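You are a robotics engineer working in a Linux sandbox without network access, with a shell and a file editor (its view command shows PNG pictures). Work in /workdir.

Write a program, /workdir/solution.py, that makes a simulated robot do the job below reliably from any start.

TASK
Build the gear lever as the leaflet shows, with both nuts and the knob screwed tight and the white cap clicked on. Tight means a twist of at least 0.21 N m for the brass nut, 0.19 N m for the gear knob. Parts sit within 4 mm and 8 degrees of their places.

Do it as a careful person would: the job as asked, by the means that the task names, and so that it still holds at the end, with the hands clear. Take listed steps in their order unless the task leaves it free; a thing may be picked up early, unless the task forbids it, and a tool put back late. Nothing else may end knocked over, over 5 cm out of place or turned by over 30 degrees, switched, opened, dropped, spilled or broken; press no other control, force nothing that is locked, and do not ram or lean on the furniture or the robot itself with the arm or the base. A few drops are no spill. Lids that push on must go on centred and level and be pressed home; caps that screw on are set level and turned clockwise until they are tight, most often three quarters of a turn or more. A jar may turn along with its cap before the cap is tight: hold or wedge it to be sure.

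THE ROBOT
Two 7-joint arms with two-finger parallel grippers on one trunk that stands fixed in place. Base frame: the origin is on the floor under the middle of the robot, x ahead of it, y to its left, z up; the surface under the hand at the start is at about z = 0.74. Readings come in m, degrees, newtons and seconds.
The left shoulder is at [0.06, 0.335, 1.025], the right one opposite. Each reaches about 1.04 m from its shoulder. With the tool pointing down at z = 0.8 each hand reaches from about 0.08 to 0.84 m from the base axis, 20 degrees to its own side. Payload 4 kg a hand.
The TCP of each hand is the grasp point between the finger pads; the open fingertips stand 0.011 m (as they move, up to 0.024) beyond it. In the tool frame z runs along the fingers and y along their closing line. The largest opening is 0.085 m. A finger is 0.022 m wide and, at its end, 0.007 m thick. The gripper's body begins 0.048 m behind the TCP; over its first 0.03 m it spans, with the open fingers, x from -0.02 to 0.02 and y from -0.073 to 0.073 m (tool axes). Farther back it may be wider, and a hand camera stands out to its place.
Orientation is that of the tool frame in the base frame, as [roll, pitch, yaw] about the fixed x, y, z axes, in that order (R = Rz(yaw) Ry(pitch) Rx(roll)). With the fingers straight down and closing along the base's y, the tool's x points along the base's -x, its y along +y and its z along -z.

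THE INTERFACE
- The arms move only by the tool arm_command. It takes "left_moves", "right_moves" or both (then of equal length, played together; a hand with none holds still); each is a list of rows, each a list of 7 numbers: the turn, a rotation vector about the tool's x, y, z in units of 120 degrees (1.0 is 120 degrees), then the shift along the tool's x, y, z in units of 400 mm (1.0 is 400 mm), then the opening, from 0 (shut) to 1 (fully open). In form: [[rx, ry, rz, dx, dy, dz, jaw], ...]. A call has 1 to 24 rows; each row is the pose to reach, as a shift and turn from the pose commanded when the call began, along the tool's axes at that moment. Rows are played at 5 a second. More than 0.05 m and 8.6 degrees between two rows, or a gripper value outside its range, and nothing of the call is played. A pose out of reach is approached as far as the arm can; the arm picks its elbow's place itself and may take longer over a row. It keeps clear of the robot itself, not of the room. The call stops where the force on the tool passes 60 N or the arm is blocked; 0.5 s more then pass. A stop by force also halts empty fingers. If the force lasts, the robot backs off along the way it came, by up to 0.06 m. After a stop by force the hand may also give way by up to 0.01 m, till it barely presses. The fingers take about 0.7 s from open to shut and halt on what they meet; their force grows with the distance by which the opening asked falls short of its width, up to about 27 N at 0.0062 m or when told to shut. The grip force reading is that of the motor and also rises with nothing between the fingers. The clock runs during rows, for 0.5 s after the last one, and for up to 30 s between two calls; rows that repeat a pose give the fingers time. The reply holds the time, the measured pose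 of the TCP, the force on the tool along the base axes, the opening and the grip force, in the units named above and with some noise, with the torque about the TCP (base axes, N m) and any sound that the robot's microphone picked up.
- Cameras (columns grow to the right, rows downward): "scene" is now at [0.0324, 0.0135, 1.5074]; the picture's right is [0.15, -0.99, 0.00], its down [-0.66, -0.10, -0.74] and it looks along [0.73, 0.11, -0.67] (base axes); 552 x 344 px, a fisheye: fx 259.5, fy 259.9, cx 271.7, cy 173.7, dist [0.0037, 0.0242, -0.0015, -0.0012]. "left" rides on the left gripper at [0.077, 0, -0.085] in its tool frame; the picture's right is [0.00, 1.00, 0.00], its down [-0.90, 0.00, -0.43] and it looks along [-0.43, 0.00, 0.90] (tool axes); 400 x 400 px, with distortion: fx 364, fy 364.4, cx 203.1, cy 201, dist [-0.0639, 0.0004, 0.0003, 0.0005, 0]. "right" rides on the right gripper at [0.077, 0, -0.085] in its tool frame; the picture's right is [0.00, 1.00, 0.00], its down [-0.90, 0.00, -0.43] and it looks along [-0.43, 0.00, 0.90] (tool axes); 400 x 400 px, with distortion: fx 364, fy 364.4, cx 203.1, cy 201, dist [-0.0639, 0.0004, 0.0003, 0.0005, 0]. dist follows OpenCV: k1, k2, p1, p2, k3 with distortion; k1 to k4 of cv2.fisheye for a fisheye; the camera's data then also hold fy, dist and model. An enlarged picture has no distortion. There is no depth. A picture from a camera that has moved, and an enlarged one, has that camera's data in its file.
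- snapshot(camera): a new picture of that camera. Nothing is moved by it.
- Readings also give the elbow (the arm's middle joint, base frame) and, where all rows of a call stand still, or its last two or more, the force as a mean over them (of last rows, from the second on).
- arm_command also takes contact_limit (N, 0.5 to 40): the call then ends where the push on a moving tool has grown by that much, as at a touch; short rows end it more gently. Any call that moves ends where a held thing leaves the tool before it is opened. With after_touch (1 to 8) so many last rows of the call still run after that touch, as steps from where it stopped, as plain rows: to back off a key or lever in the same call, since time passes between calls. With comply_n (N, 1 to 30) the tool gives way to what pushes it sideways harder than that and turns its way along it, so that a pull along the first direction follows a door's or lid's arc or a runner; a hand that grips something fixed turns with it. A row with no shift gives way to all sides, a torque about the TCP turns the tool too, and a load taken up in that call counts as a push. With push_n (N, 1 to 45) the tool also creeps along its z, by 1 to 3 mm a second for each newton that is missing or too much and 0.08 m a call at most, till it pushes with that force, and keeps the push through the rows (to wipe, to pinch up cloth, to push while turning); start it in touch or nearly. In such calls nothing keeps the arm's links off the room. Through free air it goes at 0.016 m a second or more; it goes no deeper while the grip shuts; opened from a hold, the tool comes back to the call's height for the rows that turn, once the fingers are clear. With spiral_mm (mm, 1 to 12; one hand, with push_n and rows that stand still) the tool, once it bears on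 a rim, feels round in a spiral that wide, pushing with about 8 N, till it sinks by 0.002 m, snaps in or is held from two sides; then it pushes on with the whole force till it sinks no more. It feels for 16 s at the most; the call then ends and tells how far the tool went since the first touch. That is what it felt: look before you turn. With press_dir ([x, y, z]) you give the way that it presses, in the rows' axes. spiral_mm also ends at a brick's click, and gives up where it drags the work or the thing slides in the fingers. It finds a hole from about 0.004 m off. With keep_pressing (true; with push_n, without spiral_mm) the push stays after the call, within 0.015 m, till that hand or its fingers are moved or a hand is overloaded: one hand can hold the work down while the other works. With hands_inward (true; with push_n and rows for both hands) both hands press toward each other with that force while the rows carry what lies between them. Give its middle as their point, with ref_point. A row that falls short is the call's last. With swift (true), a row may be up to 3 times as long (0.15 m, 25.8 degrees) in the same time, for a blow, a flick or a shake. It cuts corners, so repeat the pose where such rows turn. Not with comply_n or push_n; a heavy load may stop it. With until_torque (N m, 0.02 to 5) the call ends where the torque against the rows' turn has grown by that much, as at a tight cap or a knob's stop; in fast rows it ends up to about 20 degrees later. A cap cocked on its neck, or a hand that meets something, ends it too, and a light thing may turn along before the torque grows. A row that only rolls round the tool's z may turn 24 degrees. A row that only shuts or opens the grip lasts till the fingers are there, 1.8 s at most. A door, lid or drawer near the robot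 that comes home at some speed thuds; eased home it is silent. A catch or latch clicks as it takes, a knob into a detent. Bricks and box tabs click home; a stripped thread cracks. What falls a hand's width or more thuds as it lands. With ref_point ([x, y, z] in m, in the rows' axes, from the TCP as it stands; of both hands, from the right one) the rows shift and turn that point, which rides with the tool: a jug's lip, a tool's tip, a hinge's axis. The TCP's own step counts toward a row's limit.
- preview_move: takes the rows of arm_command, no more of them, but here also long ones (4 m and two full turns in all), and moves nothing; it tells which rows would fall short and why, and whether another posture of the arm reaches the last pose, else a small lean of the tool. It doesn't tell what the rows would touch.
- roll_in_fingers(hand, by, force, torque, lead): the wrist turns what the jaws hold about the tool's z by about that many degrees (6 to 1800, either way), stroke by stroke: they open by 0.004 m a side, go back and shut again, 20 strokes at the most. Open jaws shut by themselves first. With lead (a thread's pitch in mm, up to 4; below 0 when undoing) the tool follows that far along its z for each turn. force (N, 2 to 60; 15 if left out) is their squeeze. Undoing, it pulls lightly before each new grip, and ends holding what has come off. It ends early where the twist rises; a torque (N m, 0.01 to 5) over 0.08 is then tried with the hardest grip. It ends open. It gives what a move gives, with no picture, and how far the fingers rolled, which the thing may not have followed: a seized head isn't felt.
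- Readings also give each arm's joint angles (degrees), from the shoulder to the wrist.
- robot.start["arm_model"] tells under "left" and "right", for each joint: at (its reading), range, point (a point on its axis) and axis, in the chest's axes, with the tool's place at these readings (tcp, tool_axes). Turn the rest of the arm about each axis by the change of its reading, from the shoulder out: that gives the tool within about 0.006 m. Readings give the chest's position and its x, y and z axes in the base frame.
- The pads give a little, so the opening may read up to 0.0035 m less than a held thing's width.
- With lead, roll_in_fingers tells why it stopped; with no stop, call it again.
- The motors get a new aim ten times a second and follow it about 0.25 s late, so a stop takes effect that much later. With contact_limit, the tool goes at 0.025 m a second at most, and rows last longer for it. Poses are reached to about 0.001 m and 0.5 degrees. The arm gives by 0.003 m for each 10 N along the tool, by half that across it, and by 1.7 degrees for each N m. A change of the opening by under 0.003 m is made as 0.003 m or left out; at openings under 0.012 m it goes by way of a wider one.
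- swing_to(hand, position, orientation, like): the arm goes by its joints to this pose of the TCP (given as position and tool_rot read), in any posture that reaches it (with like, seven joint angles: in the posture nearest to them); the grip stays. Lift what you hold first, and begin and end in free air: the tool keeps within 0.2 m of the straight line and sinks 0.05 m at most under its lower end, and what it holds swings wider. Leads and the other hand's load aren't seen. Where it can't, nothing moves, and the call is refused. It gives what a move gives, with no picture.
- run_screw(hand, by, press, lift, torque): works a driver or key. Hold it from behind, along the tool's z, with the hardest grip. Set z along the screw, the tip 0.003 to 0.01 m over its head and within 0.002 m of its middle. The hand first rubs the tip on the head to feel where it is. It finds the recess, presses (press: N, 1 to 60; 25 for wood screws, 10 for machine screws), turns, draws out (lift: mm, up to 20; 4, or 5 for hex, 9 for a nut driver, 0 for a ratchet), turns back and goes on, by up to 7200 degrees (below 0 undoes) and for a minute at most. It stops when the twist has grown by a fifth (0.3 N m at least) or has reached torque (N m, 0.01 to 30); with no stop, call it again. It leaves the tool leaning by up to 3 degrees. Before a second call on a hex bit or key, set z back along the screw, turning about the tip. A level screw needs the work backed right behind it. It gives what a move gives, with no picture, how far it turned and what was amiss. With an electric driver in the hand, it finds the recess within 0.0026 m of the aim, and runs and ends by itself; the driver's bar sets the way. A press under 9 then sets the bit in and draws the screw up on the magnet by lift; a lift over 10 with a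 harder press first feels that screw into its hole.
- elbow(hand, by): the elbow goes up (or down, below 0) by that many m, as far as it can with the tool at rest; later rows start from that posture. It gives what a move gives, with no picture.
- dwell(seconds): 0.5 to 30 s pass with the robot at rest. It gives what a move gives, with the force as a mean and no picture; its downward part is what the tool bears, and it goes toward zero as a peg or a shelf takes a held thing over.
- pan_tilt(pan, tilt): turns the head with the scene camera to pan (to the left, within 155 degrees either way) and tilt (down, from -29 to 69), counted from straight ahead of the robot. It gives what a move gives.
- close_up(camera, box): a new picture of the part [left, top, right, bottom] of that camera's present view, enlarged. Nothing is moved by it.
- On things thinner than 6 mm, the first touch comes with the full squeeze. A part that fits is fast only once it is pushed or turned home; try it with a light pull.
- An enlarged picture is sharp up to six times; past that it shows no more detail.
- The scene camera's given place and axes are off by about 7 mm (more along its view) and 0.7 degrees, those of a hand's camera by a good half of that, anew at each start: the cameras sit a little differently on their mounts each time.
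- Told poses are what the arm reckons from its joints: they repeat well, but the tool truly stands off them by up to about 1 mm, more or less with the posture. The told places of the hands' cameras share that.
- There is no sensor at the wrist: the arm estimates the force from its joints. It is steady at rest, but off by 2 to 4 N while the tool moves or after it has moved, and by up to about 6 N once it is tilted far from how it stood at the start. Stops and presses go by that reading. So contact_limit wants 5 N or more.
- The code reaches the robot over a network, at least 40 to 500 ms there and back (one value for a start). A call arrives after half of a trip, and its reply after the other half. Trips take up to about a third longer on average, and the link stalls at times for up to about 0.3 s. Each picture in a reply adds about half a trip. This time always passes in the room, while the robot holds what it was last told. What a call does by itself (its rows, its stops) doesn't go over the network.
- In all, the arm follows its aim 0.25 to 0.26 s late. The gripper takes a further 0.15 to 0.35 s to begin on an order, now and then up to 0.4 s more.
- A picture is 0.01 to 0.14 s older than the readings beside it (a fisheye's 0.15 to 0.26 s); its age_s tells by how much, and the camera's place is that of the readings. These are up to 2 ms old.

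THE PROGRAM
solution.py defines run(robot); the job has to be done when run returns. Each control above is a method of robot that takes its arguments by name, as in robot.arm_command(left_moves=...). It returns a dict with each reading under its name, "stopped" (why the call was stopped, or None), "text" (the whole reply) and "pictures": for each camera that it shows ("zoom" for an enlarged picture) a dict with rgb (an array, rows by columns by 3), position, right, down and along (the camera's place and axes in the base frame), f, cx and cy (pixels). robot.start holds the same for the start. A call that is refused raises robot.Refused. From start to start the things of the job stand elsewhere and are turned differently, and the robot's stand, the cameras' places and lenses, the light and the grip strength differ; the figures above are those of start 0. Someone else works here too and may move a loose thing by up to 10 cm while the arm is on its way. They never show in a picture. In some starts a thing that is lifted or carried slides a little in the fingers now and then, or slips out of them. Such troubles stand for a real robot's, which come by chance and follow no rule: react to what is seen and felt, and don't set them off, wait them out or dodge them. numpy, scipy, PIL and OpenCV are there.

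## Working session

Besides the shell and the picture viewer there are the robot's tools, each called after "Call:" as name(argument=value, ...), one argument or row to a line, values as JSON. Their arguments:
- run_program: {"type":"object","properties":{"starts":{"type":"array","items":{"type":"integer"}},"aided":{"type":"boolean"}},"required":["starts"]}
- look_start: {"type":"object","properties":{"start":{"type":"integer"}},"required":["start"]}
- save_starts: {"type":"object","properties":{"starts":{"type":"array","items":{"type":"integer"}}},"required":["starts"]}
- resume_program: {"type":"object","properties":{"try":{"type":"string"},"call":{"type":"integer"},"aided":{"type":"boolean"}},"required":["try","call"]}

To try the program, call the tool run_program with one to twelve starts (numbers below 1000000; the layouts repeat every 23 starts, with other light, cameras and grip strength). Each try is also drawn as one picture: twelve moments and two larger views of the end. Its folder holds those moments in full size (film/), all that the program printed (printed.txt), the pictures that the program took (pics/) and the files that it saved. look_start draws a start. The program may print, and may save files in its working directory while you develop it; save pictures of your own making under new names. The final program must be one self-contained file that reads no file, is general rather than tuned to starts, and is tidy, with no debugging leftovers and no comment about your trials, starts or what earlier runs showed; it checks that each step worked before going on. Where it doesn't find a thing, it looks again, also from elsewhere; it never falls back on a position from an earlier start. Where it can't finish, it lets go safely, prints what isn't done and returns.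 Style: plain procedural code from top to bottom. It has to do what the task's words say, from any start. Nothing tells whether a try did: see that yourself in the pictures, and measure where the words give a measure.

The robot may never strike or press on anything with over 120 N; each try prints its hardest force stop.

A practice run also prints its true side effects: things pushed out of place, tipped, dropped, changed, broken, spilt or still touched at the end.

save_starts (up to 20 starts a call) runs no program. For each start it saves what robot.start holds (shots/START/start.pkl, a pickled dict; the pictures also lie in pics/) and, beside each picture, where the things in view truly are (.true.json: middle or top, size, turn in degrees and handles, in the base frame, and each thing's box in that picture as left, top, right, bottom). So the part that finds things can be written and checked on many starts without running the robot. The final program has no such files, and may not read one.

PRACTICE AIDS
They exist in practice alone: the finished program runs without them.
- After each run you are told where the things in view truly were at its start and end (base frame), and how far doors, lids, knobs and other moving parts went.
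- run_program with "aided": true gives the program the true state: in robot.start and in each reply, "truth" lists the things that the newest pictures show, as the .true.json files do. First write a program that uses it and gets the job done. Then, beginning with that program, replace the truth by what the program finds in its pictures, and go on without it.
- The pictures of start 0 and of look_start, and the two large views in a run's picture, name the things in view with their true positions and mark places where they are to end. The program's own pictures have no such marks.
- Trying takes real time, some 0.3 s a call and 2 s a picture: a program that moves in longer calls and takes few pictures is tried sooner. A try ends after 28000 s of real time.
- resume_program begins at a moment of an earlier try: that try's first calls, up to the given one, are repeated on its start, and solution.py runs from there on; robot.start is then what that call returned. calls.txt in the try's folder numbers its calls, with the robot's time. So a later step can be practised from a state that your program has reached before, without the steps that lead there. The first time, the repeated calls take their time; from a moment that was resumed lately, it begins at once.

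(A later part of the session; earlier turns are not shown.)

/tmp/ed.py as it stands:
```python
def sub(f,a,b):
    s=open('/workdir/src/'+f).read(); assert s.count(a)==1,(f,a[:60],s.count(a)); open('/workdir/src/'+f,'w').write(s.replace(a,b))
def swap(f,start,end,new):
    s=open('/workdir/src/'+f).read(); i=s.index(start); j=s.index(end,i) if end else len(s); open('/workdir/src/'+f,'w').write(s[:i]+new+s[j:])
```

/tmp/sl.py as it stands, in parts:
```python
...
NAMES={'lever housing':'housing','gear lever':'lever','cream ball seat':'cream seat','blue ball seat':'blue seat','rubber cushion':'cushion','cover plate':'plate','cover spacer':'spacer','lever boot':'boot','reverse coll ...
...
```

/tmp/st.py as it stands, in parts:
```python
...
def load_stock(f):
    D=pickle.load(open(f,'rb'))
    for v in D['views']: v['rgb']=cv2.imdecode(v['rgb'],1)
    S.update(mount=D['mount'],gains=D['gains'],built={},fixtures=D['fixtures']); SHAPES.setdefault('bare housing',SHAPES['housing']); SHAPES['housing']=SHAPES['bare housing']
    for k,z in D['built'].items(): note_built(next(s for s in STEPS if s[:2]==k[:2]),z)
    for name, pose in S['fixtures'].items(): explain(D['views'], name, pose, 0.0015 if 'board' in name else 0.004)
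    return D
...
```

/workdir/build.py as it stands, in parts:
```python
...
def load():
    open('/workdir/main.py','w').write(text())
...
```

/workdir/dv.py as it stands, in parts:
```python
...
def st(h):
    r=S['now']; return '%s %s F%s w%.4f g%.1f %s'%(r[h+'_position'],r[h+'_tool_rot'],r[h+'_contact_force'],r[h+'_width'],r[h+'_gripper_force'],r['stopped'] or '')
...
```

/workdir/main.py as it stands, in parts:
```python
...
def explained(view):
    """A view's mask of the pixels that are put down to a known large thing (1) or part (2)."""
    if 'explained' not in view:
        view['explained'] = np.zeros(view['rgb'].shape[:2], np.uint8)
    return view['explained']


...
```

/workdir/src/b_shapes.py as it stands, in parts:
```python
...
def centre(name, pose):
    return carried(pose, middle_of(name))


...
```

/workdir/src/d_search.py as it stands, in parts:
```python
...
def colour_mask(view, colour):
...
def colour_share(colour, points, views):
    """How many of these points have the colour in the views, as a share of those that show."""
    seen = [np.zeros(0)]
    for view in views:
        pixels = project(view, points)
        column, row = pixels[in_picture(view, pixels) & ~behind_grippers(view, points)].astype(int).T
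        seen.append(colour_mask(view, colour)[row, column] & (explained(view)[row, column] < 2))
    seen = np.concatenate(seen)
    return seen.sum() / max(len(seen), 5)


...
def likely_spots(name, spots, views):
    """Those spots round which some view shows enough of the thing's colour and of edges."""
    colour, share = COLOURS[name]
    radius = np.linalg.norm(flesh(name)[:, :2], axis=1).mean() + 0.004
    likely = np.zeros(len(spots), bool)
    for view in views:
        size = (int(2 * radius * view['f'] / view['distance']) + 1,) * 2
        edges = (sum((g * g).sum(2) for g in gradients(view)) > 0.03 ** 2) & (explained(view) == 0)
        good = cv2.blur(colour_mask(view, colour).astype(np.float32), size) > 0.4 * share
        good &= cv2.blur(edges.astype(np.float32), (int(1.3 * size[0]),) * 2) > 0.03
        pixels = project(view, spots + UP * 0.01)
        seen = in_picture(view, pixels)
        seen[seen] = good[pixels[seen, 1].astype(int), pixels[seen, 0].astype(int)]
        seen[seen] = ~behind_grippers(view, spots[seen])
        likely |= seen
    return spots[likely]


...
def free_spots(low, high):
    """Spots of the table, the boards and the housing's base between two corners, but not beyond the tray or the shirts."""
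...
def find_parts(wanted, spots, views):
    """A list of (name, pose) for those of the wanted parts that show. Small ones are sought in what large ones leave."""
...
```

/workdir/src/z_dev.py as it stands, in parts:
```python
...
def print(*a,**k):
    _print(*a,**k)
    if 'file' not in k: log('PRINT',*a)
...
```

```bash
cd /workdir; grep -ho "heard: [a-z, ]*" runs/0*/log.txt | sort | uniq -c; grep -h "heard" runs/02*/log.txt | cut -c1-140 | head; grep -h "shows\|in_place" runs/023_start*/log.txt | awk '$4=="shows"' | sed 's/moved.*\] err/err/' | awk '{n=$5; if ($6=="seat") {n=$5$6; s=$7} else s=$6; a[n]=a[n]" "s} END {for (k in a) print k, a[k]}' | cut -c1-250
```

```text
      1 heard: snap
      3 heard: thud
1136 2135     arm_command right {} stopped in row 6 (right hand): the held thing left the tool; the commanded pose is now the measured one [
 204  338     arm_command left {} stopped in row 5 (left hand): the held thing left the tool; the commanded pose is now the measured one ['h
 612  997     arm_command left {} stopped in row 6 (left hand): the held thing left the tool; the commanded pose is now the measured one ['h
2142 3692     arm_command right {'push_n': 32}  ['heard: snap'] [631.3 -47.2 963.4] [-2.0, -2.3, 32.0]
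creamseat  0.53 0.66 0.64 0.56 0.53 0.59 0.63 0.60
spacer  0.66 0.63 0.76 0.72 0.64 0.59 0.12 0.68 0.71 0.70 0.75 0.75 0.68 0.72
cap  0.77
nut  0.65 0.54 0.65 0.57 0.69 0.58 0.60 0.60 0.60 0.70 0.56 0.57 0.69 0.57 0.56 0.65 0.55 0.57 0.58 0.57 0.57 0.56 0.56 0.65 0.55 0.64 0.54 0.69 0.61 0.58 0.69 0.63 0.62 0.64 0.62
plate  0.09 0.69 0.09 0.69 0.73 0.08 0.75 0.61 0.75
blueseat  0.76 0.79 0.82 0.83 0.77 0.82 0.80
knob  0.80 0.73 0.76 0.75
spring  0.35 0.14 0.14 0.15 0.27 0.12 0.16 0.58 0.47
boot  0.48 0.24 0.14 0.09 0.46 0.45 0.29 0.15 0.12
lever  0.67 0.65 0.67 0.16 0.09 0.66 0.62 0.64 0.67
collar  0.72 0.77 0.74
cushion  0.66 0.68 0.69 0.65 0.60 0.65 0.64
```

```bash
cd /workdir; python3 - <<'E'
exec(open('/tmp/ed.py').read())
sub('d_search.py','''    """How many of these points have the colour in the views, as a share of those that show."""''','''    """How many of these points have the colour in the views, as a share of those that show clear of large things."""''')
sub('d_search.py','''        seen.append(colour_mask(view, colour)[row, column] & (explained(view)[row, column] < 2))
''','''        mark = explained(view)[row, column]
        seen.append((colour_mask(view, colour)[row, column] & (mark == 0))[mark != 1])
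''')
sub('d_search.py','''        good = cv2.blur(colour_mask(view, colour).astype(np.float32), size) > 0.4 * share
''','''        good = cv2.blur(colour_mask(view, colour) * np.where(explained(view) == 0, 1, np.float32(0.3 * share)), size) > 0.4 * share
''')
E
cat > /tmp/st2.py <<'E'
import sys; sys.path.insert(0,'/workdir')
exec(open('/tmp/st.py').read().split("if __name__")[0])
import json
def truth(k):
    T={}
    for f in glob.glob(f'shots/{k}/pics/*.true.json'):
        d=json.load(open(f)); d=d if isinstance(d,list) else d.get('things',d)
        for t in d: T[t['name'],tuple(t['centre'])]=t
    return list(T.values())
for run in sys.argv[1:]:
    f=min(glob.glob(f'runs/{run}/stock*.pkl'),key=lambda f:int(f.split('stock')[1][:-4])); k=int(run.split('start')[1])
    D=load_stock(f); V=D['views']; T=truth(k); t0=time.process_time()
    P=find_parts(D['wanted'],free_spots((0.26,-0.7),(0.95,0.65)),V)
    def bad(P):
        o=[]
        for n,p in P:
            d=[np.linalg.norm(centre(n,p)-t['centre'])*1000 for t in T if NAMES.get(t['name'])==n]
            if d and min(d)>9: o.append('%s %.0f'%(n,min(d)))
        return len(P),o
    print(run,'old',bad(D['parts']),'new',bad(P),'%.0fs'%(time.process_time()-t0),flush=True)
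E
export OMP_NUM_THREADS=1; (python3 /tmp/st2.py 023_start8 023_start7 023_start1 023_start2 022_start0 > /tmp/o1 2>&1 &); python3 /tmp/st2.py 022_start3 023_start4 023_start5 023_start10 023_start11; sleep 15; cat /tmp/o1; grep -h "took" runs/0{19,20,21,22}_start*/log.txt -H | awk '{split($1,a,"/"); for(i=1;i<=NF;i++) if($i=="w") f[a[2]]=$(i+2)} END {for(k in f) printf "%s %s; ", k, f[k]}'
```

```text
022_start3 old (14, ['spacer 180']) new (14, ['spacer 180']) 71s
023_start4 old (14, ['lever 12']) new (14, ['lever 26']) 66s
023_start5 old (14, ['nut 186']) new (14, ['nut 186']) 68s
023_start10 old (14, []) new (14, []) 70s
023_start11 old (14, []) new (14, []) 71s
023_start8 old (14, ['lever 17', 'spacer 225']) new (14, ['lever 36', 'spacer 11']) 77s
023_start7 old (14, ['lever 17']) new (14, ['lever 17']) 66s
023_start1 old (14, ['spacer 110']) new (14, ['spacer 110']) 73s
023_start2 old (14, []) new (14, []) 69s
022_start0 old (14, []) new (14, []) 70s
022_start5 35.8; 019_start0 26.8; 022_start7 30.2; 019_start5 35.5; 022_start0 26.8; 022_start3 23.3; grep: runs/020_start*/log.txt: No such file or directory
grep: runs/021_start*/log.txt: No such file or directory
```

```bash
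cd /workdir; wc -l src/*.py; cat src/a_base.py src/b_shapes.py
```

```text
    85 src/a_base.py
   202 src/b_shapes.py
   126 src/c_vision.py
   288 src/d_search.py
   164 src/e_room.py
   198 src/f_arm.py
   144 src/g_look.py
   287 src/h_grip.py
   372 src/i_job.py
    31 src/z_collect.py
   109 src/z_dev.py
    33 src/z_exp.py
  2039 total
"""Builds the gear lever of the leaflet with two arms and their hand cameras.

Every thing has a shape model. It is found by matching that shape's contours with picture edges,
gripped where a box model of the gripper has room, measured again in the hand, set in its place by
touch, and then checked by sight. Poses are 4 x 4 matrices in m; shapes are written in mm.
A step that goes wrong raises RuntimeError and is begun anew from a fresh look.
"""
from collections import namedtuple
from contextlib import suppress

import cv2
import numpy as np
from scipy.spatial.transform import Rotation

UP = np.array([0.0, 0.0, 1.0])
TABLE = 0.74
SIDE = {'left': 1.0, 'right': -1.0}
OTHER = {'left': 'right', 'right': 'left'}
FULL_OPENING = 0.085
# A hand's camera in its tool frame.
LENS = np.array([[0, -0.9026, -0.4305, 0.077], [1, 0, 0, 0], [0, -0.4305, 0.9026, -0.085], [0, 0, 0, 1]])

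# What is known so far: the last readings, the cameras' calibration, where things are, what is held.
S = {}
# The solids of every thing. Those of the housing grow by each part that is built in.
SHAPES = {}


# ---------------------------------------------------------------- poses

def unit(v):
    return v / np.maximum(np.linalg.norm(v, axis=-1, keepdims=True), 1e-12)


def shift(x, y=None, z=None):
    T = np.eye(4)
    T[:3, 3] = x if y is None else (x, y, z)
    return T


def turn(axis, degrees=1.0):
    """A turn about 'x', 'y', 'z' or a vector, whose length multiplies the angle."""
    vector = np.eye(3)['xyz'.index(axis)] if isinstance(axis, str) else np.asarray(axis, float)
    T = np.eye(4)
    T[:3, :3] = Rotation.from_rotvec(vector * degrees, degrees=True).as_matrix()
    return T


def turn_vector(T):
    return Rotation.from_matrix(T[:3, :3]).as_rotvec(degrees=True)


def placed(T, position):
    """The same attitude at another position."""
    return shift(position - T[:3, 3]) @ T


def inverse(T):
    return np.linalg.inv(T)


def carried(T, points):
    return points @ T[:3, :3].T + T[:3, 3]


def swing(a, b):
    """The shortest turn from one unit vector to another, as a vector in degrees."""
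    axis = np.cross(a, b)
    if np.linalg.norm(axis) < 1e-9:
        axis = 1e-9 * np.cross(a, [0.6, 0.48, 0.64])
    return unit(axis) * np.degrees(np.arctan2(np.linalg.norm(axis), a @ b))


def lean(axis):
    """Degrees between unit vectors and the vertical."""
    return np.degrees(np.arccos(np.clip(axis[..., 2], -1, 1)))


def heading(T):
    return np.degrees(np.arctan2(T[1, 0], T[0, 0]))


def tool_down(yaw, tilt=0.0):
    """Fingers down with the camera toward the azimuth yaw; a positive tilt lifts the camera."""
    return turn('z', yaw) @ turn('y', -tilt) @ turn('x', 180)


# ---------------------------------------------------------------- shapes

def distance_table(polygon):
    """A lookup table of the signed distance to a polygon, negative inside."""
    low, high = polygon.min(0) - 0.003, polygon.max(0) + 0.003
    cell = max(0.0002, (high - low).max() / 400)
    mask = np.zeros(np.ceil((high - low) / cell).astype(int)[::-1] + 1, np.uint8)
    cv2.fillPoly(mask, [np.round((polygon - low) / cell * 16).astype(np.int32)], 1, shift=4)
    table = cv2.distanceTransform(1 - mask, cv2.DIST_L2, 5) - cv2.distanceTransform(mask, cv2.DIST_L2, 5) + mask
    return low, cell, table * np.float32(cell)


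def counterclockwise(points):
    x, y = points.T
    return points if x @ np.roll(y, -1) > y @ np.roll(x, -1) else points[::-1]


def along_edge(a, b, spacing):
    n = max(1, round(np.linalg.norm(b - a) / spacing))
    return a + (b - a) * ((np.arange(n) + 0.5) / n)[:, None]


def grid(low, high, pitch, z=TABLE):
    x, y = np.meshgrid(np.arange(low[0], high[0], pitch), np.arange(low[1], high[1], pitch))
    return np.c_[x.ravel(), y.ravel(), np.full(x.size, z)]


def spokes(radius, spacing):
    angle = np.linspace(0, 2 * np.pi, max(10, int(2 * np.pi * radius / spacing)), endpoint=False)
    return np.c_[np.cos(angle), np.sin(angle), 0 * angle]


def lathe(profile, x=0, y=0):
    """A solid of revolution from its closed outline of (radius, height).

    A solid lists its edge points, each with its direction and the normals of its two faces,
    points on its skin, and a distance table."""
    outline = counterclockwise(np.array(profile, float) / 1000)
    run = unit(np.roll(outline, -1, 0) - outline)
    normal = np.c_[run[:, 1], -run[:, 0]]
    edges, flanks, skin = [], [], []
    for i, (r, z) in enumerate(outline):
        following = outline[(i + 1) % len(outline)]
        if r > 0:
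            out = spokes(r, 0.0012)
            faces = [out * normal[k, 0] + UP * normal[k, 1] for k in (i - 1, i)]
            edges.append(np.stack([out * r + UP * z, np.cross(UP, out)] + faces, 1))
        if normal[i, 0] > 1e-3:
            flanks += [[*point, *normal[i]] for point in along_edge(outline[i], following, 0.0012)]
        if normal[i, 0] > -1e-3:
            skin += [spokes(a, 0.004) * a + UP * b for a, b in along_edge(outline[i], following, 0.004)]
    return {'at': np.array([x, y, 0]) / 1000, 'edges': np.concatenate(edges), 'flanks': np.array(flanks),
            'skin': np.concatenate(skin), 'table': distance_table(np.where(outline[:, :1] > 0, outline, outline - [0.003, 0]))}


def prism(corners, foot, top, spacing=1.2):
    """An upright solid from its ground plan and two heights."""
    outline = counterclockwise(np.array(corners, float) / 1000)
    low, high = (np.c_[outline, np.full(len(outline), z / 1000)] for z in (foot, top))
    normal = np.cross(unit(np.roll(low, -1, 0) - low), UP)
    edges = []
    for i in range(len(low)):
        for a, b, face in ((high[i - 1], high[i], UP), (low[i - 1], low[i], -UP), (low[i], high[i], normal[i])):
            edges += [[point, unit(b - a), face, normal[i - 1]] for point in along_edge(a, b, spacing / 1000)]
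    solid = {'at': np.zeros(3), 'span': (foot / 1000, top / 1000), 'edges': np.array(edges), 'table': distance_table(outline)}
    face = grid(outline.min(0), outline.max(0), 0.004, top / 1000)
    return solid | {'skin': np.r_[solid['edges'][::2, 0], face[depth([solid], face) <= 0]]}


def box(length, width, foot, top, x=0, y=0, spacing=1.2):
    return prism([(x + a * length / 2, y + b * width / 2) for a, b in ((-1, -1), (1, -1), (1, 1), (-1, 1))], foot, top, spacing)


def peg(radius, foot, top, x, y):
    return lathe([(0, foot), (radius, foot), (radius, top), (0, top)], x, y)


def arc(x, y, radius, first, last):
    return [(x + radius * np.cos(a), y + radius * np.sin(a)) for a in np.radians(np.linspace(first, last, 9))]


def doubled(half):
    """A whole outline from its half, by a half turn."""
    return np.r_[half, -np.array(half)]


def make_shapes():
    """The solids of every thing, with its foot at the origin as it stands when built in."""
    seat = [(9, 0), (19, 0), (20, 1), (20, 16), (19, 17), (16.3, 17), (15.2, 15.8), (14.2, 11.7), (12.2, 8), (9, 4.8)]
    ball = [(15 * np.sin(a), 39.5 - 15 * np.cos(a)) for a in np.radians(np.linspace(20, 157, 13))]
    shaft = lathe([(0, 25.4)] + ball + [(5.8, 138), (5, 138.5), (5, 151.2), (4.2, 152), (0, 152)])
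    blade = prism([(-5, 0), (5, 0), (7, 2), (7, 28), (-7, 28), (-7, 2)], -3, 3, 0.6)
    tang = box(14, 6, 0, 26) | {'edges': blade['edges'][..., [0, 2, 1]]}
    stud = [(0, 16), (10.9, 16), (10.9, 44.2), (10.1, 45), (3.95, 45), (3.95, 103.2), (3.15, 104), (0, 104)]
    flange = doubled(arc(54, 0, 15, -66, 66) + [(22.3, 29.6)] + arc(0, 42, 10, 38, 142) + [(-22.3, 29.6)])
    board = box(240, 230, 0, 10, spacing=3)
    return {
        'housing': [box(180, 120, 0, 12, spacing=3), prism(flange, 12, 16, 2), box(51.8, 51.8, 16, 38),
                    lathe([(20.3, 38), (24.35, 38), (24.35, 41), (21.5, 41), (20.3, 40)]), box(14.6, 6.6, 37.9, 38.01),
                    lathe(stud, -54), lathe(stud, 54), peg(4.6, 16, 19.8, 0, -42), peg(4.6, 16, 19.8, 0, 42)],
        'first board': [board, box(25, 17, 10, 30, -80, 74), box(7, 51, 10, 18, 6.5, 68), box(7, 51, 10, 18, 70.5, 68)]
                       + [peg(r, 10, 22, x, y) for r, x, y in ((3, -25, -3.5), (3, 65, -3.5), (4.5, -75, -70), (5.5, 0, -70), (5.5, 75, -70))],
        'second board': [board] + [peg(r, 10, 22, x, y) for r, x, y in ((4, -40, 77), (11.5, -75, 4), (4.5, 5, -1),
                                                                        (5.3, 75, -75), (3, -80, -75), (3, -10, -75))],
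        'tray': [box(310, 390, 0, 40, spacing=4), lathe([(0, 40), (115, 40), (40, 150), (0, 150)])],
        'shirts': [box(286, 350, 0, 30, spacing=6)],
        'leaflet': [box(420, 300, -3, 0, y=150, spacing=4), box(420, 300, -100, -3, y=150, spacing=9)],
        'cream seat': [lathe(seat)],
        'lever': [shaft, tang],
        'blue seat': [lathe([(r, 17 - z) for r, z in seat])],
        'cushion': [lathe([(8, 0), (18, 0), (19, 1), (19, 8), (18, 9), (8, 9), (6.5, 7.5), (6.5, 1.5)])],
        'spacer': [lathe([(5.3, 0), (7.4, 0), (8, 0.6), (8, 36.4), (7.4, 37), (5.3, 37), (4.5, 36.2), (4.5, 0.8)])],
        'plate': [prism(doubled(arc(54, 0, 12, -75, 75) + arc(0, 0, 26, 75, 105)), 0, 6),
                  lathe([(9, 6), (15, 6), (15, 17), (9, 17)]), peg(4.7, 5.9, 6.01, -54, 0), peg(4.7, 5.9, 6.01, 54, 0)],
        'nut': [lathe([(5, 0), (9, 0), (9, 4), (13.3, 4), (14, 4.7), (14, 14.3), (13.3, 15), (5, 15), (4.3, 14.3), (4.3, 0.7)])],
        'boot': [lathe([(15.5, 0), (23, 0), (24, 1), (24, 9), (18.5, 12.4), (21.3, 16), (14.8, 20), (17.2, 23.5), (10.5, 27),
                        (11, 28), (11, 31), (10, 32), (6.8, 32), (6.8, 20), (15.5, 11)])],
        'collar': [lathe([(6.5, 0), (10, 0), (10, 12), (16.4, 12), (17, 12.6), (17, 15.4), (16.4, 16), (6.5, 16)])],
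        'spring': [lathe([(7.25, 0), (7.75, 0), (8.3, 0.55), (8.3, 17.3), (7.75, 17.8), (7.25, 17.8), (6.7, 17.3), (6.7, 0.55)])],
        'knob': [lathe([(5.3, 0), (12, 0), (13, 1), (14.5, 6), (19.3, 14), (21.5, 20), (21.5, 26), (20, 30), (17.3, 33.5),
                        (15.5, 34), (6, 34), (6, 39), (5, 40), (0, 40), (0, 15), (5.3, 15)])],
        'cap': [lathe([(7.3, 0), (15, 0), (15, 9.7), (13.7, 11), (0, 11), (0, 6.5), (6.2, 6.5), (6.2, 1.1)])]}


def skin_of(solids):
    return np.concatenate([solid['skin'] + solid['at'] for solid in solids])


def middle_of(name):
    """The middle of a part's height on its axis."""
    return UP * max(solid['edges'][:, 0, 2].max() for solid in SHAPES[name]) / 2


def centre(name, pose):
    return carried(pose, middle_of(name))


def flipped(name, pose):
    return pose @ shift(2 * middle_of(name)) @ turn('x', 180)


def depth(solids, points):
    """The signed distance of points from a set of solids, negative inside."""
    result = np.full(points.shape[:-1], np.inf)
    for solid in solids:
        low, cell, table = solid['table']
        x, y, z = np.moveaxis(points - solid['at'], -1, 0)
        a, b = (x, y) if 'span' in solid else (np.hypot(x, y), z)
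        a, b = (a - low[0]) / cell, (b - low[1]) / cell
        column, row = np.clip(a, 0, table.shape[1] - 1), np.clip(b, 0, table.shape[0] - 1)
        d = table[(row + 0.5).astype(int), (column + 0.5).astype(int)] + cell * np.maximum(abs(a - column), abs(b - row))
        if 'span' in solid:
            d = np.maximum(d, np.maximum(solid['span'][0] - z, z - solid['span'][1]))
        result = np.minimum(result, d)
    return result


def contours(solids, eye, thin=1, others=()):
    """The edges that eye sees: points, their directions, and which of them lie on an outline."""
    found = []
    for solid in solids:
        e = eye - solid['at']
        point, run, face, next_face = np.moveaxis(solid['edges'][::thin], 1, 0)
        first, second = ((e - point) * face).sum(1) > 0, ((e - point) * next_face).sum(1) > 0
        keep = (first != second) | (first & second & ((face * next_face).sum(1) < 0.78))
        found.append((point[keep] + solid['at'], run[keep], (first != second)[keep]))
        if 'flanks' in solid:
            r, z, nr, nz = solid['flanks'][::thin].T
            cosine = (nr * r - nz * (e[2] - z)) / (nr * max(np.hypot(e[0], e[1]), 1e-9))
            r, z, nr, nz, cosine = (v[np.abs(cosine) < 1, None] for v in (r, z, nr, nz, cosine))
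            for way in (-1, 1):
                angle = np.arctan2(e[1], e[0]) + way * np.arccos(cosine)
                out = np.c_[np.cos(angle), np.sin(angle), 0 * angle]
                found.append((solid['at'] + out * r + UP * z, UP * nr - out * nz, np.ones(len(r), bool)))
    points, runs, rims = (np.concatenate(column) for column in zip(*found))
    sight = unit(eye - points)
    steps = np.cumsum(np.minimum(0.0006 * 1.2 ** np.arange(32), 0.006))[::thin, None]
    clear = depth([*solids, *others], points[:, None] + sight[:, None] * steps).min(1) > -0.0002
    clear &= np.abs((sight * runs).sum(1)) < 0.95
    return points[clear], runs[clear], rims[clear]


def fingertip(opening):
    """How far the fingertips stand beyond the TCP."""
    return np.sqrt(0.05715 ** 2 - (opening / 2 - 0.0052) ** 2) - 0.0324


def gripper_boxes(opening):
    """Middles and half sizes of boxes round the gripper's +y half in the tool frame, the finger's three first."""
    y, tip = opening * 500, fingertip(opening) * 1000
    spans = np.array([[(-11, 11), (y, y + 7.5), (tip - 37.5, tip)],
                      [(-7.5, 7.5), (y, y + 13.5), (tip - 45, tip - 6)],
                      [(-13.5, 13.5), (y, y + 31), (tip - 55, tip - 39)],
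                      [(-19.5, 19.5), (max(y / 2, 7), 63 + y / 3.5), (-95, tip - 52)],
                      [(-20, 20), (-40, 40), (-100, -48)],
                      [(-62, 38), (-38, 38), (-130, -80)],
                      [(30, 97), (-16, 16), (-120, -84)],
                      [(-45, 82), (-45, 45), (-175, -130)],
                      [(-48, 48), (-48, 48), (-340, -175)]]) / 1000
    return spans.mean(2), (spans[..., 1] - spans[..., 0]) / 2
```

```bash
cd /workdir; cat src/c_vision.py src/d_search.py
```

```text
# ---------------------------------------------------------------- pictures and edge fitting

def told_camera(picture):
    T = shift(np.array(picture['position']))
    T[:3, :3] = Rotation.from_matrix(np.array([picture['right'], picture['down'], picture['along']]).T).as_matrix()
    return T


def camera(view):
    """The pose of a view's camera, corrected by the calibration of its mount."""
    fix = S['mount'][view['hand']]
    return view['told'] @ shift(fix[:3]) @ turn(np.degrees(fix[3:]))


def project(view, points):
    local = carried(inverse(camera(view)), points)
    return view['centre'] + view['f'] * local[..., :2] / np.maximum(local[..., 2:], 1e-3)


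def in_picture(view, pixels):
    return ((pixels > 3) & (pixels < np.array(view['rgb'].shape[1::-1]) - 4)).all(-1)


def sample(image, pixels):
    flat = pixels.reshape(-1, pixels.shape[-2], 2).astype(np.float32)
    return cv2.remap(image, flat, None, cv2.INTER_LINEAR).reshape(pixels.shape[:-1] + image.shape[2:])


def behind_grippers(view, points):
    """Which points the grippers hide in a view."""
    hidden = np.zeros(len(points), bool)
    for tool, opening in view['grippers']:
        middle, half = gripper_boxes(opening)
        middle, half = np.r_[middle[:5], middle[:4] * [1, -1, 1]], np.r_[half[:5], half[:4]] + [0.0005, 0, 0.0005]
        eye = carried(inverse(tool), camera(view)[:3, 3])
        ray = carried(inverse(tool), points)[:, None] - eye + 1e-9
        near, far = (middle - eye) / ray - half / np.abs(ray), (middle - eye) / ray + half / np.abs(ray)
        hidden |= (np.maximum(near.max(2), 0) < np.minimum(far.min(2), 1)).any(1)
    return hidden


def explained(view):
    """A view's mask of the pixels that are put down to a known large thing (1) or part (2)."""
    if 'explained' not in view:
        view['explained'] = np.zeros(view['rgb'].shape[:2], np.uint8)
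    return view['explained']


def gradients(view):
    if 'slopes' not in view:
        smooth = cv2.GaussianBlur(np.log(cv2.GaussianBlur(view['rgb'].astype(np.float32), (0, 0), 0.7) + 45), (0, 0), 0.7)
        view['slopes'] = [cv2.Sobel(smooth, cv2.CV_32F, 1 - k, k, scale=0.125) for k in (0, 1)]
    return view['slopes']


def seen_contours(view, solids, pose, thin, others=()):
    """The contour points of a shape that a view shows, in the base frame."""
    points, runs, rims = contours(solids, carried(inverse(pose), camera(view)[:3, 3]), thin, others)
    points, runs = carried(pose, points), runs @ pose[:3, :3].T
    pixels = project(view, points)
    keep = in_picture(view, pixels) & ~behind_grippers(view, points)
    return points[keep], runs[keep], rims[keep]


def edge_matches(view, points, runs, reach):
    """Pairs contour points with the nearest picture edge across them.

    Gives the direction across, the edge's offset along it in m, and the trust in each pair."""
    eye = camera(view)
    pixels = project(view, points)
    across = unit(np.cross(runs, points - eye[:3, 3]))
    normal = unit((across @ eye[:3, :3])[:, :2])
    scale = ((project(view, points + 1e-4 * across) - pixels) * normal).sum(1) / 1e-4
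    width = max(reach * np.median(scale), 0.8)
    steps = np.arange(-np.ceil(2.5 * width) - 1, np.ceil(2.5 * width) + 2)
    gx, gy = (sample(g, pixels[:, None] + steps[:, None] * normal[:, None]) for g in gradients(view))
    nx, ny = normal[:, 0, None, None], normal[:, 1, None, None]
    strong = np.sqrt(((gx * nx + gy * ny) ** 2).sum(2))
    aslant = ((gx * ny - gy * nx) ** 2).sum(2)[:, 1:-1]
    before, here, after = strong[:, :-2], strong[:, 1:-1], strong[:, 2:]
    peak = (here > before) & (here >= after)
    where = steps[1:-1] + np.where(peak, 0.5 * (before - after) / np.minimum(before - 2 * here + after, -1e-9), 0)
    trust = peak * here ** 2 / (here ** 2 + 6 * aslant + 0.02 ** 2) * np.exp(-0.5 * (where / width) ** 2)
    best = np.arange(len(points)), trust.argmax(1)
    return across, where[best] / scale, trust[best]


def fit(solids, pose, views, loose, reach=2.0, frame=np.eye(4), pivot=(0, 0, 0), others=(), mount=None, finest=0.3):
    """Moves a shape till its contours lie on the views' edges; gives the pose and how well they agree.

    loose: how far (mm, degrees) its pivot may shift and turn along and about the axes of frame.
    reach, finest: how far (mm) edges are sought at first and at last. others: solids in its own frame that may hide it.
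    mount: a hand whose camera mount is corrected along with it."""
    first = pose = pose @ shift(pivot)
    spread = np.r_[np.array(loose[:3]) / 1000, np.radians(loose[3:]), [0.005, 0.005, 0.008], [0.008] * 3]
    axes = np.kron(np.diag([1.0, 1, 0, 0]), frame[:3, :3].T) + np.diag([0.0] * 6 + [1.0] * 6)
    stiffness = axes.T @ np.diag(spread ** -2.0) @ axes
    while True:
        gone = np.r_[(pose - first)[:3, 3], np.radians(turn_vector(pose @ inverse(first))), S['mount'].get(mount, np.zeros(6))]
        H, g, agreed, counted = stiffness.copy(), -stiffness @ gone, 0.0, 10.0
        for view in views:
            points, runs, rims = seen_contours(view, solids, pose @ inverse(shift(pivot)), 2 if reach > 0.5 else 1, others)
            if len(points) < 5:
                continue
            across, offset, trust = edge_matches(view, points, runs, reach / 1000)
            column, row = project(view, points).astype(int).T
            own = explained(view)[row, column] == 0
            trust *= own
            J = np.c_[across, np.cross(points - pose[:3, 3], across), np.zeros((len(points), 6))]
            if view['hand'] == mount:
                eye = camera(view)
                J[:, 6:] = -np.c_[across @ eye[:3, :3], np.cross(points - eye[:3, 3], across) @ eye[:3, :3]]
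            weight = trust / (0.0005 + reach / 1000) ** 2
            H += J.T @ (J * weight[:, None])
            g += J.T @ (weight * offset)
            agreed += trust @ (0.3 + 0.7 * rims)
            counted += (0.3 + 0.7 * rims) @ (0.4 + 0.6 * own)
        step = np.linalg.solve(H, g)
        pose = placed(turn(np.degrees(step[3:6])) @ pose, pose[:3, 3] + step[:3])
        if mount:
            S['mount'][mount] = S['mount'][mount] + step[6:]
        if reach <= finest:
            return pose @ inverse(shift(pivot)), agreed / counted
        reach = max(finest, reach * 0.75)


# ---------------------------------------------------------------- finding things

# The colour of each thing, and the share of it that shows this colour at least. Steel mirrors the rest.
COLOURS = {'housing': ('blue', 0.3), 'first board': ('yellow', 0.5), 'second board': ('yellow', 0.5),
           'tray': ('pale', 0.3), 'shirts': ('blue', 0.7), 'leaflet': ('pale', 0.5),
           'blue seat': ('blue', 0.7), 'collar': ('red', 0.7), 'boot': ('black', 0.8), 'knob': ('black', 0.7),
           'cushion': ('black', 0.7), 'cap': ('pale', 0.7), 'cream seat': ('pale', 0.4), 'lever': ('steel', 0.3),
           'plate': ('warm', 0.5), 'nut': ('warm', 0.7), 'spacer': ('steel', 0.2), 'spring': ('warm', 0.6)}
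FIXTURES = ('housing', 'first board', 'second board', 'tray', 'shirts', 'leaflet')
SUPPORTS = FIXTURES[:3]
# Parts whose spin about their axis matters, and parts that go in either way up.
KEYED = ('lever', 'plate')
TWO_WAY = ('cushion', 'spacer', 'spring')


def colour_gains(views):
    """The channel gains that undo a camera's colour cast, from the boards: the yellowest large area."""
    pixels = np.concatenate([cv2.blur(view['rgb'], (8, 8))[::8, ::8].reshape(-1, 3) for view in views]) + 1.0
    ratios = pixels / pixels[:, 1:2]
    ratios = ratios[(ratios[:, 2] < 0.8) & (pixels[:, 1] > 50)]
    if len(ratios) < 100:
        return np.ones(3)
    warmth = np.log(ratios[:, 0] * ratios[:, 2])
    return np.array([1.11, 1.0, 0.6]) / np.median(ratios[np.abs(warmth - np.percentile(warmth, 8)) < 0.04], 0)


def colour_mask(view, colour):
    if 'colours' not in view:
        r, g, b = np.moveaxis(np.log(cv2.blur(view['rgb'], (3, 3)) * np.float32(S['gains'][view['hand']]) + 12), 2, 0)
        red, blue, light = r - g, b - g, g - np.percentile(g[::4, ::4], 70)
        grey = (np.abs(red) < 0.15) & (blue > -0.24) & (blue < 0.15)
        view['colours'] = {'yellow': (np.abs(red - 0.1) < 0.06) & (np.abs(blue + 0.46) < 0.07), 'blue': blue - red > 0.28,
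                           'red': (red > 0.45) & (blue > -0.25), 'black': grey & (light < -0.55), 'steel': grey,
                           'pale': grey & (light > -1.0), 'warm': (blue < -0.2) & (red < 0.55)}
    return view['colours'][colour]


def flesh(name):
    """Some points spread through a thing, where its colour is to be seen."""
    if ('flesh', name) not in S:
        solids = SHAPES[name][:1]
        skin = skin_of(solids)
        points = np.random.default_rng(0).uniform(skin.min(0), skin.max(0), (2000, 3))
        S['flesh', name] = points[depth(solids, points) < -0.0003][:40]
    return S['flesh', name]


def colour_share(colour, points, views):
    """How many of these points have the colour in the views, as a share of those that show clear of large things."""
    seen = [np.zeros(0)]
    for view in views:
        pixels = project(view, points)
        column, row = pixels[in_picture(view, pixels) & ~behind_grippers(view, points)].astype(int).T
        mark = explained(view)[row, column]
        seen.append((colour_mask(view, colour)[row, column] & (mark == 0))[mark != 1])
    seen = np.concatenate(seen)
    return seen.sum() / max(len(seen), 5)


def colour_match(name, pose, views):
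    """From 0 to 1: how far a thing at this pose has its colour in the views; a large one, just up to its outline."""
    colour, share = COLOURS[name]
    if name not in FIXTURES:
        return min(1.0, colour_share(colour, carried(pose, flesh(name)), views) / share)
    edges = SHAPES[name][0]['edges']
    point, _, _, outward = np.moveaxis(edges[edges[:, 2, 2] > 0.5], 1, 0)
    inside, outside = (colour_share(colour, carried(pose, point + way * outward), views) for way in (-0.012, 0.02))
    return max(0.0, inside - outside)


def silhouette(view, colour):
    """A view that shows only the large areas of one colour."""
    mask = cv2.morphologyEx(cv2.medianBlur(colour_mask(view, colour) * np.uint8(60), 7), cv2.MORPH_OPEN, np.ones((15, 15)))
    return {key: view[key] for key in ('hand', 'f', 'centre', 'told', 'grippers', 'distance')} | {'rgb': np.dstack([mask] * 3)}


def edge_maps(view, slack):
    """The picture in cells of slack (m): how strong an edge runs near each cell, for eight directions."""
    if ('maps', slack) not in view:
        gx, gy = gradients(view)
        xx, yy, xy = (gx * gx).sum(2), (gy * gy).sum(2), (gx * gy).sum(2)
        strength, angle = (xx + yy) / (xx + yy + 0.03 ** 2), np.arctan2(2 * xy, xx - yy)
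        strength *= explained(view) == 0
        cell = max(1, round(0.6 * slack * view['f'] / view['distance']))
        brush = np.ones((2 * cell + 1,) * 2, np.uint8)
        maps = np.array([cv2.dilate(strength * np.maximum(0, np.cos(angle - k * np.pi / 4)), brush)[cell // 2::cell, cell // 2::cell]
                         for k in range(8)])
        maps = np.maximum(maps - 0.6 * np.sort(maps, 0)[2], np.float32(0.25) * (explained(view)[cell // 2::cell, cell // 2::cell] == 1))
        view['maps', slack] = cell, np.pad(maps, ((0, 0), (1, 1), (1, 1)))
    return view['maps', slack]


def templates(name, attitudes, sight):
    """For each attitude, 64 contour points and their directions as seen along sight."""
    is_round = name not in FIXTURES and name != 'plate'
    points, runs = [], []
    for T in attitudes:
        x, y, z = sight @ T[:3, :3]
        polar = round(np.degrees(np.arccos(np.clip(z, -1, 1))) / 6) * 6 if is_round else 180 * int(z < 0)
        if (name, polar) not in S:
            eye = turn('y', polar)[:3, 2] * (0.35 if is_round else 3.0) + middle_of(name)
            point, run, rim = contours(SHAPES[name] if name == 'plate' else SHAPES[name][:1], eye)
            weight = np.cumsum(0.3 + 0.7 * rim)
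            chosen = np.searchsorted(weight, (np.arange(64) + 0.5) / 64 * weight[-1])
            S[name, polar] = point[chosen], run[chosen]
        c, s = unit(np.array([x + 1e-9, y])) if is_round else (1, 0)
        axes = T[:3, :3] @ [[c, -s, 0], [s, c, 0], [0, 0, 1]]
        points.append(S[name, polar][0] @ axes.T + T[:3, 3])
        runs.append(S[name, polar][1] @ axes.T)
    return np.array(points), np.array(runs)


def match(name, attitudes, spots, views, slack):
    """How well the thing's contours meet edges, for each of some neighbouring spots and each attitude."""
    total, count = np.zeros((len(spots), len(attitudes)), np.float32), np.full((len(spots), 1), 20)
    middle = spots.mean(0)
    for view in views:
        eye = camera(view)
        shown = (in_picture(view, project(view, spots)) & ~behind_grippers(view, spots)) | (name in FIXTURES)
        if not shown.any():
            continue
        points, runs = templates(name, attitudes, unit(eye[:3, 3] - middle))
        normal = np.cross(runs, points + middle - eye[:3, 3]) @ eye[:3, :3]
        cell, maps = edge_maps(view, slack)
        height, width = maps.shape[1:]
        layer = (np.round(np.arctan2(normal[..., 1], normal[..., 0]) * 8 / np.pi).astype(np.int32) % 8) * (height * width)
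        offsets = np.moveaxis(points @ eye[:3, :3], 2, 0).astype(np.float32)
        scale, (left, top) = np.float32(view['f'] / cell), np.float32((view['centre'] + 0.5) / cell + 1)
        for i, (x, y, z) in zip(np.flatnonzero(shown), carried(inverse(eye), spots[shown]).astype(np.float32)):
            zoom = scale / np.maximum(offsets[2] + z, 0.01)
            column = np.clip((offsets[0] + x) * zoom + left, 0, width - 1).astype(np.int32)
            row = np.clip((offsets[1] + y) * zoom + top, 0, height - 1).astype(np.int32)
            total[i] += maps.take(layer + row * width + column).sum(1)
        count[shown] += 64
    return total / (200 if name in FIXTURES else count)


def resting(name, tilts):
    """The attitudes in which a part may lie with these tilts, each over the origin."""
    attitudes = []
    for tilt in tilts:
        steps = 120 if name == 'lever' and tilt else max(1, round(18 * np.sin(np.radians(tilt)) ** 0.6))
        turns = [turn('z', a) @ turn('y', tilt) for a in np.arange(steps) * 360 / steps]
        if name == 'plate':
            turns = [turn('z', a) @ turn(axis, tilt) for a in range(0, 360 if tilt else 180, 5) for axis in ('xy' if tilt else 'x')]
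        for T in turns:
            T = T @ shift(-middle_of(name))
            foot = carried(T, skin_of(SHAPES[name])[::3])[:, 2].min()
            lifts = (0.0, 0.008) if tilt == 0 else (-0.002,) if name == 'plate' else (-0.005, 0.001)
            attitudes += [shift(0, 0, lift - foot) @ T for lift in lifts]
    return attitudes


def likely_spots(name, spots, views):
    """Those spots round which some view shows enough of the thing's colour and of edges."""
    colour, share = COLOURS[name]
    radius = np.linalg.norm(flesh(name)[:, :2], axis=1).mean() + 0.004
    likely = np.zeros(len(spots), bool)
    for view in views:
        size = (int(2 * radius * view['f'] / view['distance']) + 1,) * 2
        edges = (sum((g * g).sum(2) for g in gradients(view)) > 0.03 ** 2) & (explained(view) == 0)
        good = cv2.blur(colour_mask(view, colour) * np.where(explained(view) == 0, 1, np.float32(0.3 * share)), size) > 0.4 * share
        good &= cv2.blur(edges.astype(np.float32), (int(1.3 * size[0]),) * 2) > 0.03
        pixels = project(view, spots + UP * 0.01)
        seen = in_picture(view, pixels)
        seen[seen] = good[pixels[seen, 1].astype(int), pixels[seen, 0].astype(int)]
        seen[seen] = ~behind_grippers(view, spots[seen])
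        likely |= seen
    return spots[likely]


def guesses(name, attitudes, spots, views, slack, many):
    """The best distinct poses of a coarse search over spots and attitudes."""
    if len(spots) == 0:
        return []
    tiles = np.unique((spots[:, :2] - spots[:, :2].min(0)) // (40 * slack), axis=0, return_inverse=True)[1].ravel()
    scores = np.zeros((len(spots), len(attitudes)), np.float32)
    for tile in np.unique(tiles):
        scores[tiles == tile] = match(name, attitudes, spots[tiles == tile], views, slack)
    axes = np.array(attitudes)[:, :3, 0 if name in FIXTURES or name == 'plate' else 2]
    poses = []
    while len(poses) < many and scores.max() > 0.05:
        i, k = np.unravel_index(scores.argmax(), scores.shape)
        poses.append(shift(spots[i]) @ attitudes[k])
        scores[np.ix_(np.linalg.norm(spots - spots[i], axis=1) < 5 * slack, axes @ axes[k] > 0.85)] = 0
    return poses


def find_fixture(names, views):
    """Which of these large things, all of one outline, shows best where nothing is known yet: name, pose, score."""
    name, spots = names[0], grid((0.4, -0.9), (1.0, 0.9), 0.01)
    for other, pose in S['fixtures'].items():
        spots = spots[depth(SHAPES[other][:1], carried(inverse(pose), spots)) > 0.06]
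    if name == 'shirts':
        spots = spots[spots[:, 1] < right_wall() + 0.22]
    tilt = turn('x', 60 if name == 'leaflet' else 0)
    yaws = range(0, 180, 4) if name == 'housing' or 'board' in name else range(-110, -69, 4)
    best = None, 0.0
    for source in (views, [silhouette(view, COLOURS[name][0]) for view in views]):
        for guess in guesses(name, [turn('z', yaw) @ tilt for yaw in yaws], spots, source, 0.007, 5):
            pose, _ = fit(SHAPES[name][:1], guess, source, (30, 30, 0.1, 0.01, 0.01, 10), 10.0, finest=3.0)
            if colour_match(name, pose, views) > 0.2:
                pose, score = fit(SHAPES[name][:None if name == 'housing' else 1], pose, views, (9, 9, 0.1, 0.01, 0.01, 3), 4.0, finest=0.6)
                best = max(best, (pose, score * colour_match(name, pose, views)), key=lambda found: found[1])
    pose, score = best
    if 'board' in name and score:
        choices = [(other, pose @ turn('z', yaw)) for other in names for yaw in range(0, 360, 90)]
        name, pose = max(choices, key=lambda c: fit(SHAPES[c[0]][1:], c[1], views, (3, 3, 0.1, 0.01, 0.01, 1))[1])
        pose, _ = fit(SHAPES[name], pose, views, (5, 5, 0.1, 0.01, 0.01, 2), 4.0)
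    return name, pose, score


def find_fixtures(kinds, views):
    """Finds those of these large things that are not known yet."""
    for kind in kinds:
        names = [name for name in FIXTURES if kind in name and name not in S['fixtures']]
        name, pose, score = find_fixture(names, views) if names else (None, None, 0.0)
        if score > 0.06:
            S['fixtures'][name] = pose


def sunk(name, pose, things):
    """The share of a part that would lie inside the table or these (name, pose) things; the tray's rim overhangs."""
    points = carried(pose, flesh(name))
    inside = points[:, 2] < TABLE - 0.003
    for other, place in things:
        inside |= depth(SHAPES[other], carried(inverse(place), points)) < (-0.012 if other == 'tray' else -0.0015)
    return inside.mean()


def judged(name, guess, views, reach=2.5):
    """Fits a part from a guess; gives how well it shows and its pose."""
    solids = SHAPES[name][:1] if name == 'lever' else SHAPES[name]
    pose, score = fit(solids, guess, views, (6, 6, 5, 15, 15, 15), reach, pivot=middle_of(name))
    return score * colour_match(name, pose, views) * max(0.0, 1 - 4 * sunk(name, pose, S['fixtures'].items())), pose


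def explain(views, name, pose, margin=0.003):
    """Marks the pixels that a known thing accounts for: their edges count for nothing else."""
    for view in views:
        mask, mark = explained(view), 1 if name in FIXTURES else 2
        width = round(margin * view['f'] / view['distance'])
        for solid in SHAPES[name][:1 if name == 'leaflet' else None]:
            pixels = np.clip(project(view, carried(pose, solid['edges'][:, 0] + solid['at'])), -3000, 3000).astype(np.int32)
            hull = cv2.convexHull(pixels)
            cv2.polylines(mask, [hull], True, mark, 2 * width + 1)
            if name not in SUPPORTS or solid is not SHAPES[name][0]:
                cv2.fillConvexPoly(mask, hull, mark)
        view.pop(('maps', 0.002), None)


def candidates(name, spots, views, many):
    """Poses over these spots at which a part may lie."""
    likely, poses = likely_spots(name, spots, views), []
    if name != 'lever':
        poses += guesses(name, resting(name, (0,)), likely, views, 0.002, many)
    elif 'first board' in S['fixtures']:
        socket = S['fixtures']['first board'] @ shift(-0.08, 0.074, 0.01)
        poses += [socket] * int((np.linalg.norm(spots - socket[:3, 3], axis=1) < 0.02).any())
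    tilts = {'lever': (95,), 'plate': (17,), 'spacer': (70, 90), 'spring': (30, 60, 90), 'cushion': (20, 40, 65)}
    return poses + guesses(name, resting(name, tilts.get(name, (20, 40, 65, 90, 115, 135, 155, 180))), likely, views, 0.002, many)


def free_spots(low, high):
    """Spots of the table, the boards and the housing's base between two corners, but not beyond the tray or the shirts."""
    spots = grid(low, high, 0.003)
    for name, pose in S['fixtures'].items():
        near = depth(SHAPES[name][:2 if name == 'leaflet' else 1], carried(inverse(pose), spots + UP * 0.005)) < 0.002
        spots[near, 2] = TABLE + 0.01
        spots = spots[~near | (name in SUPPORTS)]
        if name in ('tray', 'shirts'):
            spots = spots[(pose[1, 3] - spots[:, 1]) * pose[1, 3] > 0]
    return spots


def find_parts(wanted, spots, views):
    """A list of (name, pose) for those of the wanted parts that show. Small ones are sought in what large ones leave."""
    found = []
    for group in (('blue seat', 'collar', 'plate', 'lever'), ('boot', 'knob', 'cushion', 'cream seat'), ('cap', 'nut'), ('spacer',), ('spring',)):
        offers = [(*judged(name, guess, views), name) for name in group if name in wanted
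                  for guess in candidates(name, spots, views, 4 + 4 * wanted.count(name))]
        for score, pose, name in sorted(offers, key=lambda offer: -offer[0]):
            if score > 0.1 and [other for other, _ in found].count(name) < wanted.count(name) and colour_match(name, pose, views) > 0.6:
                found.append((name, pose))
                explain(views, name, pose, 0.0015)
    return found
```

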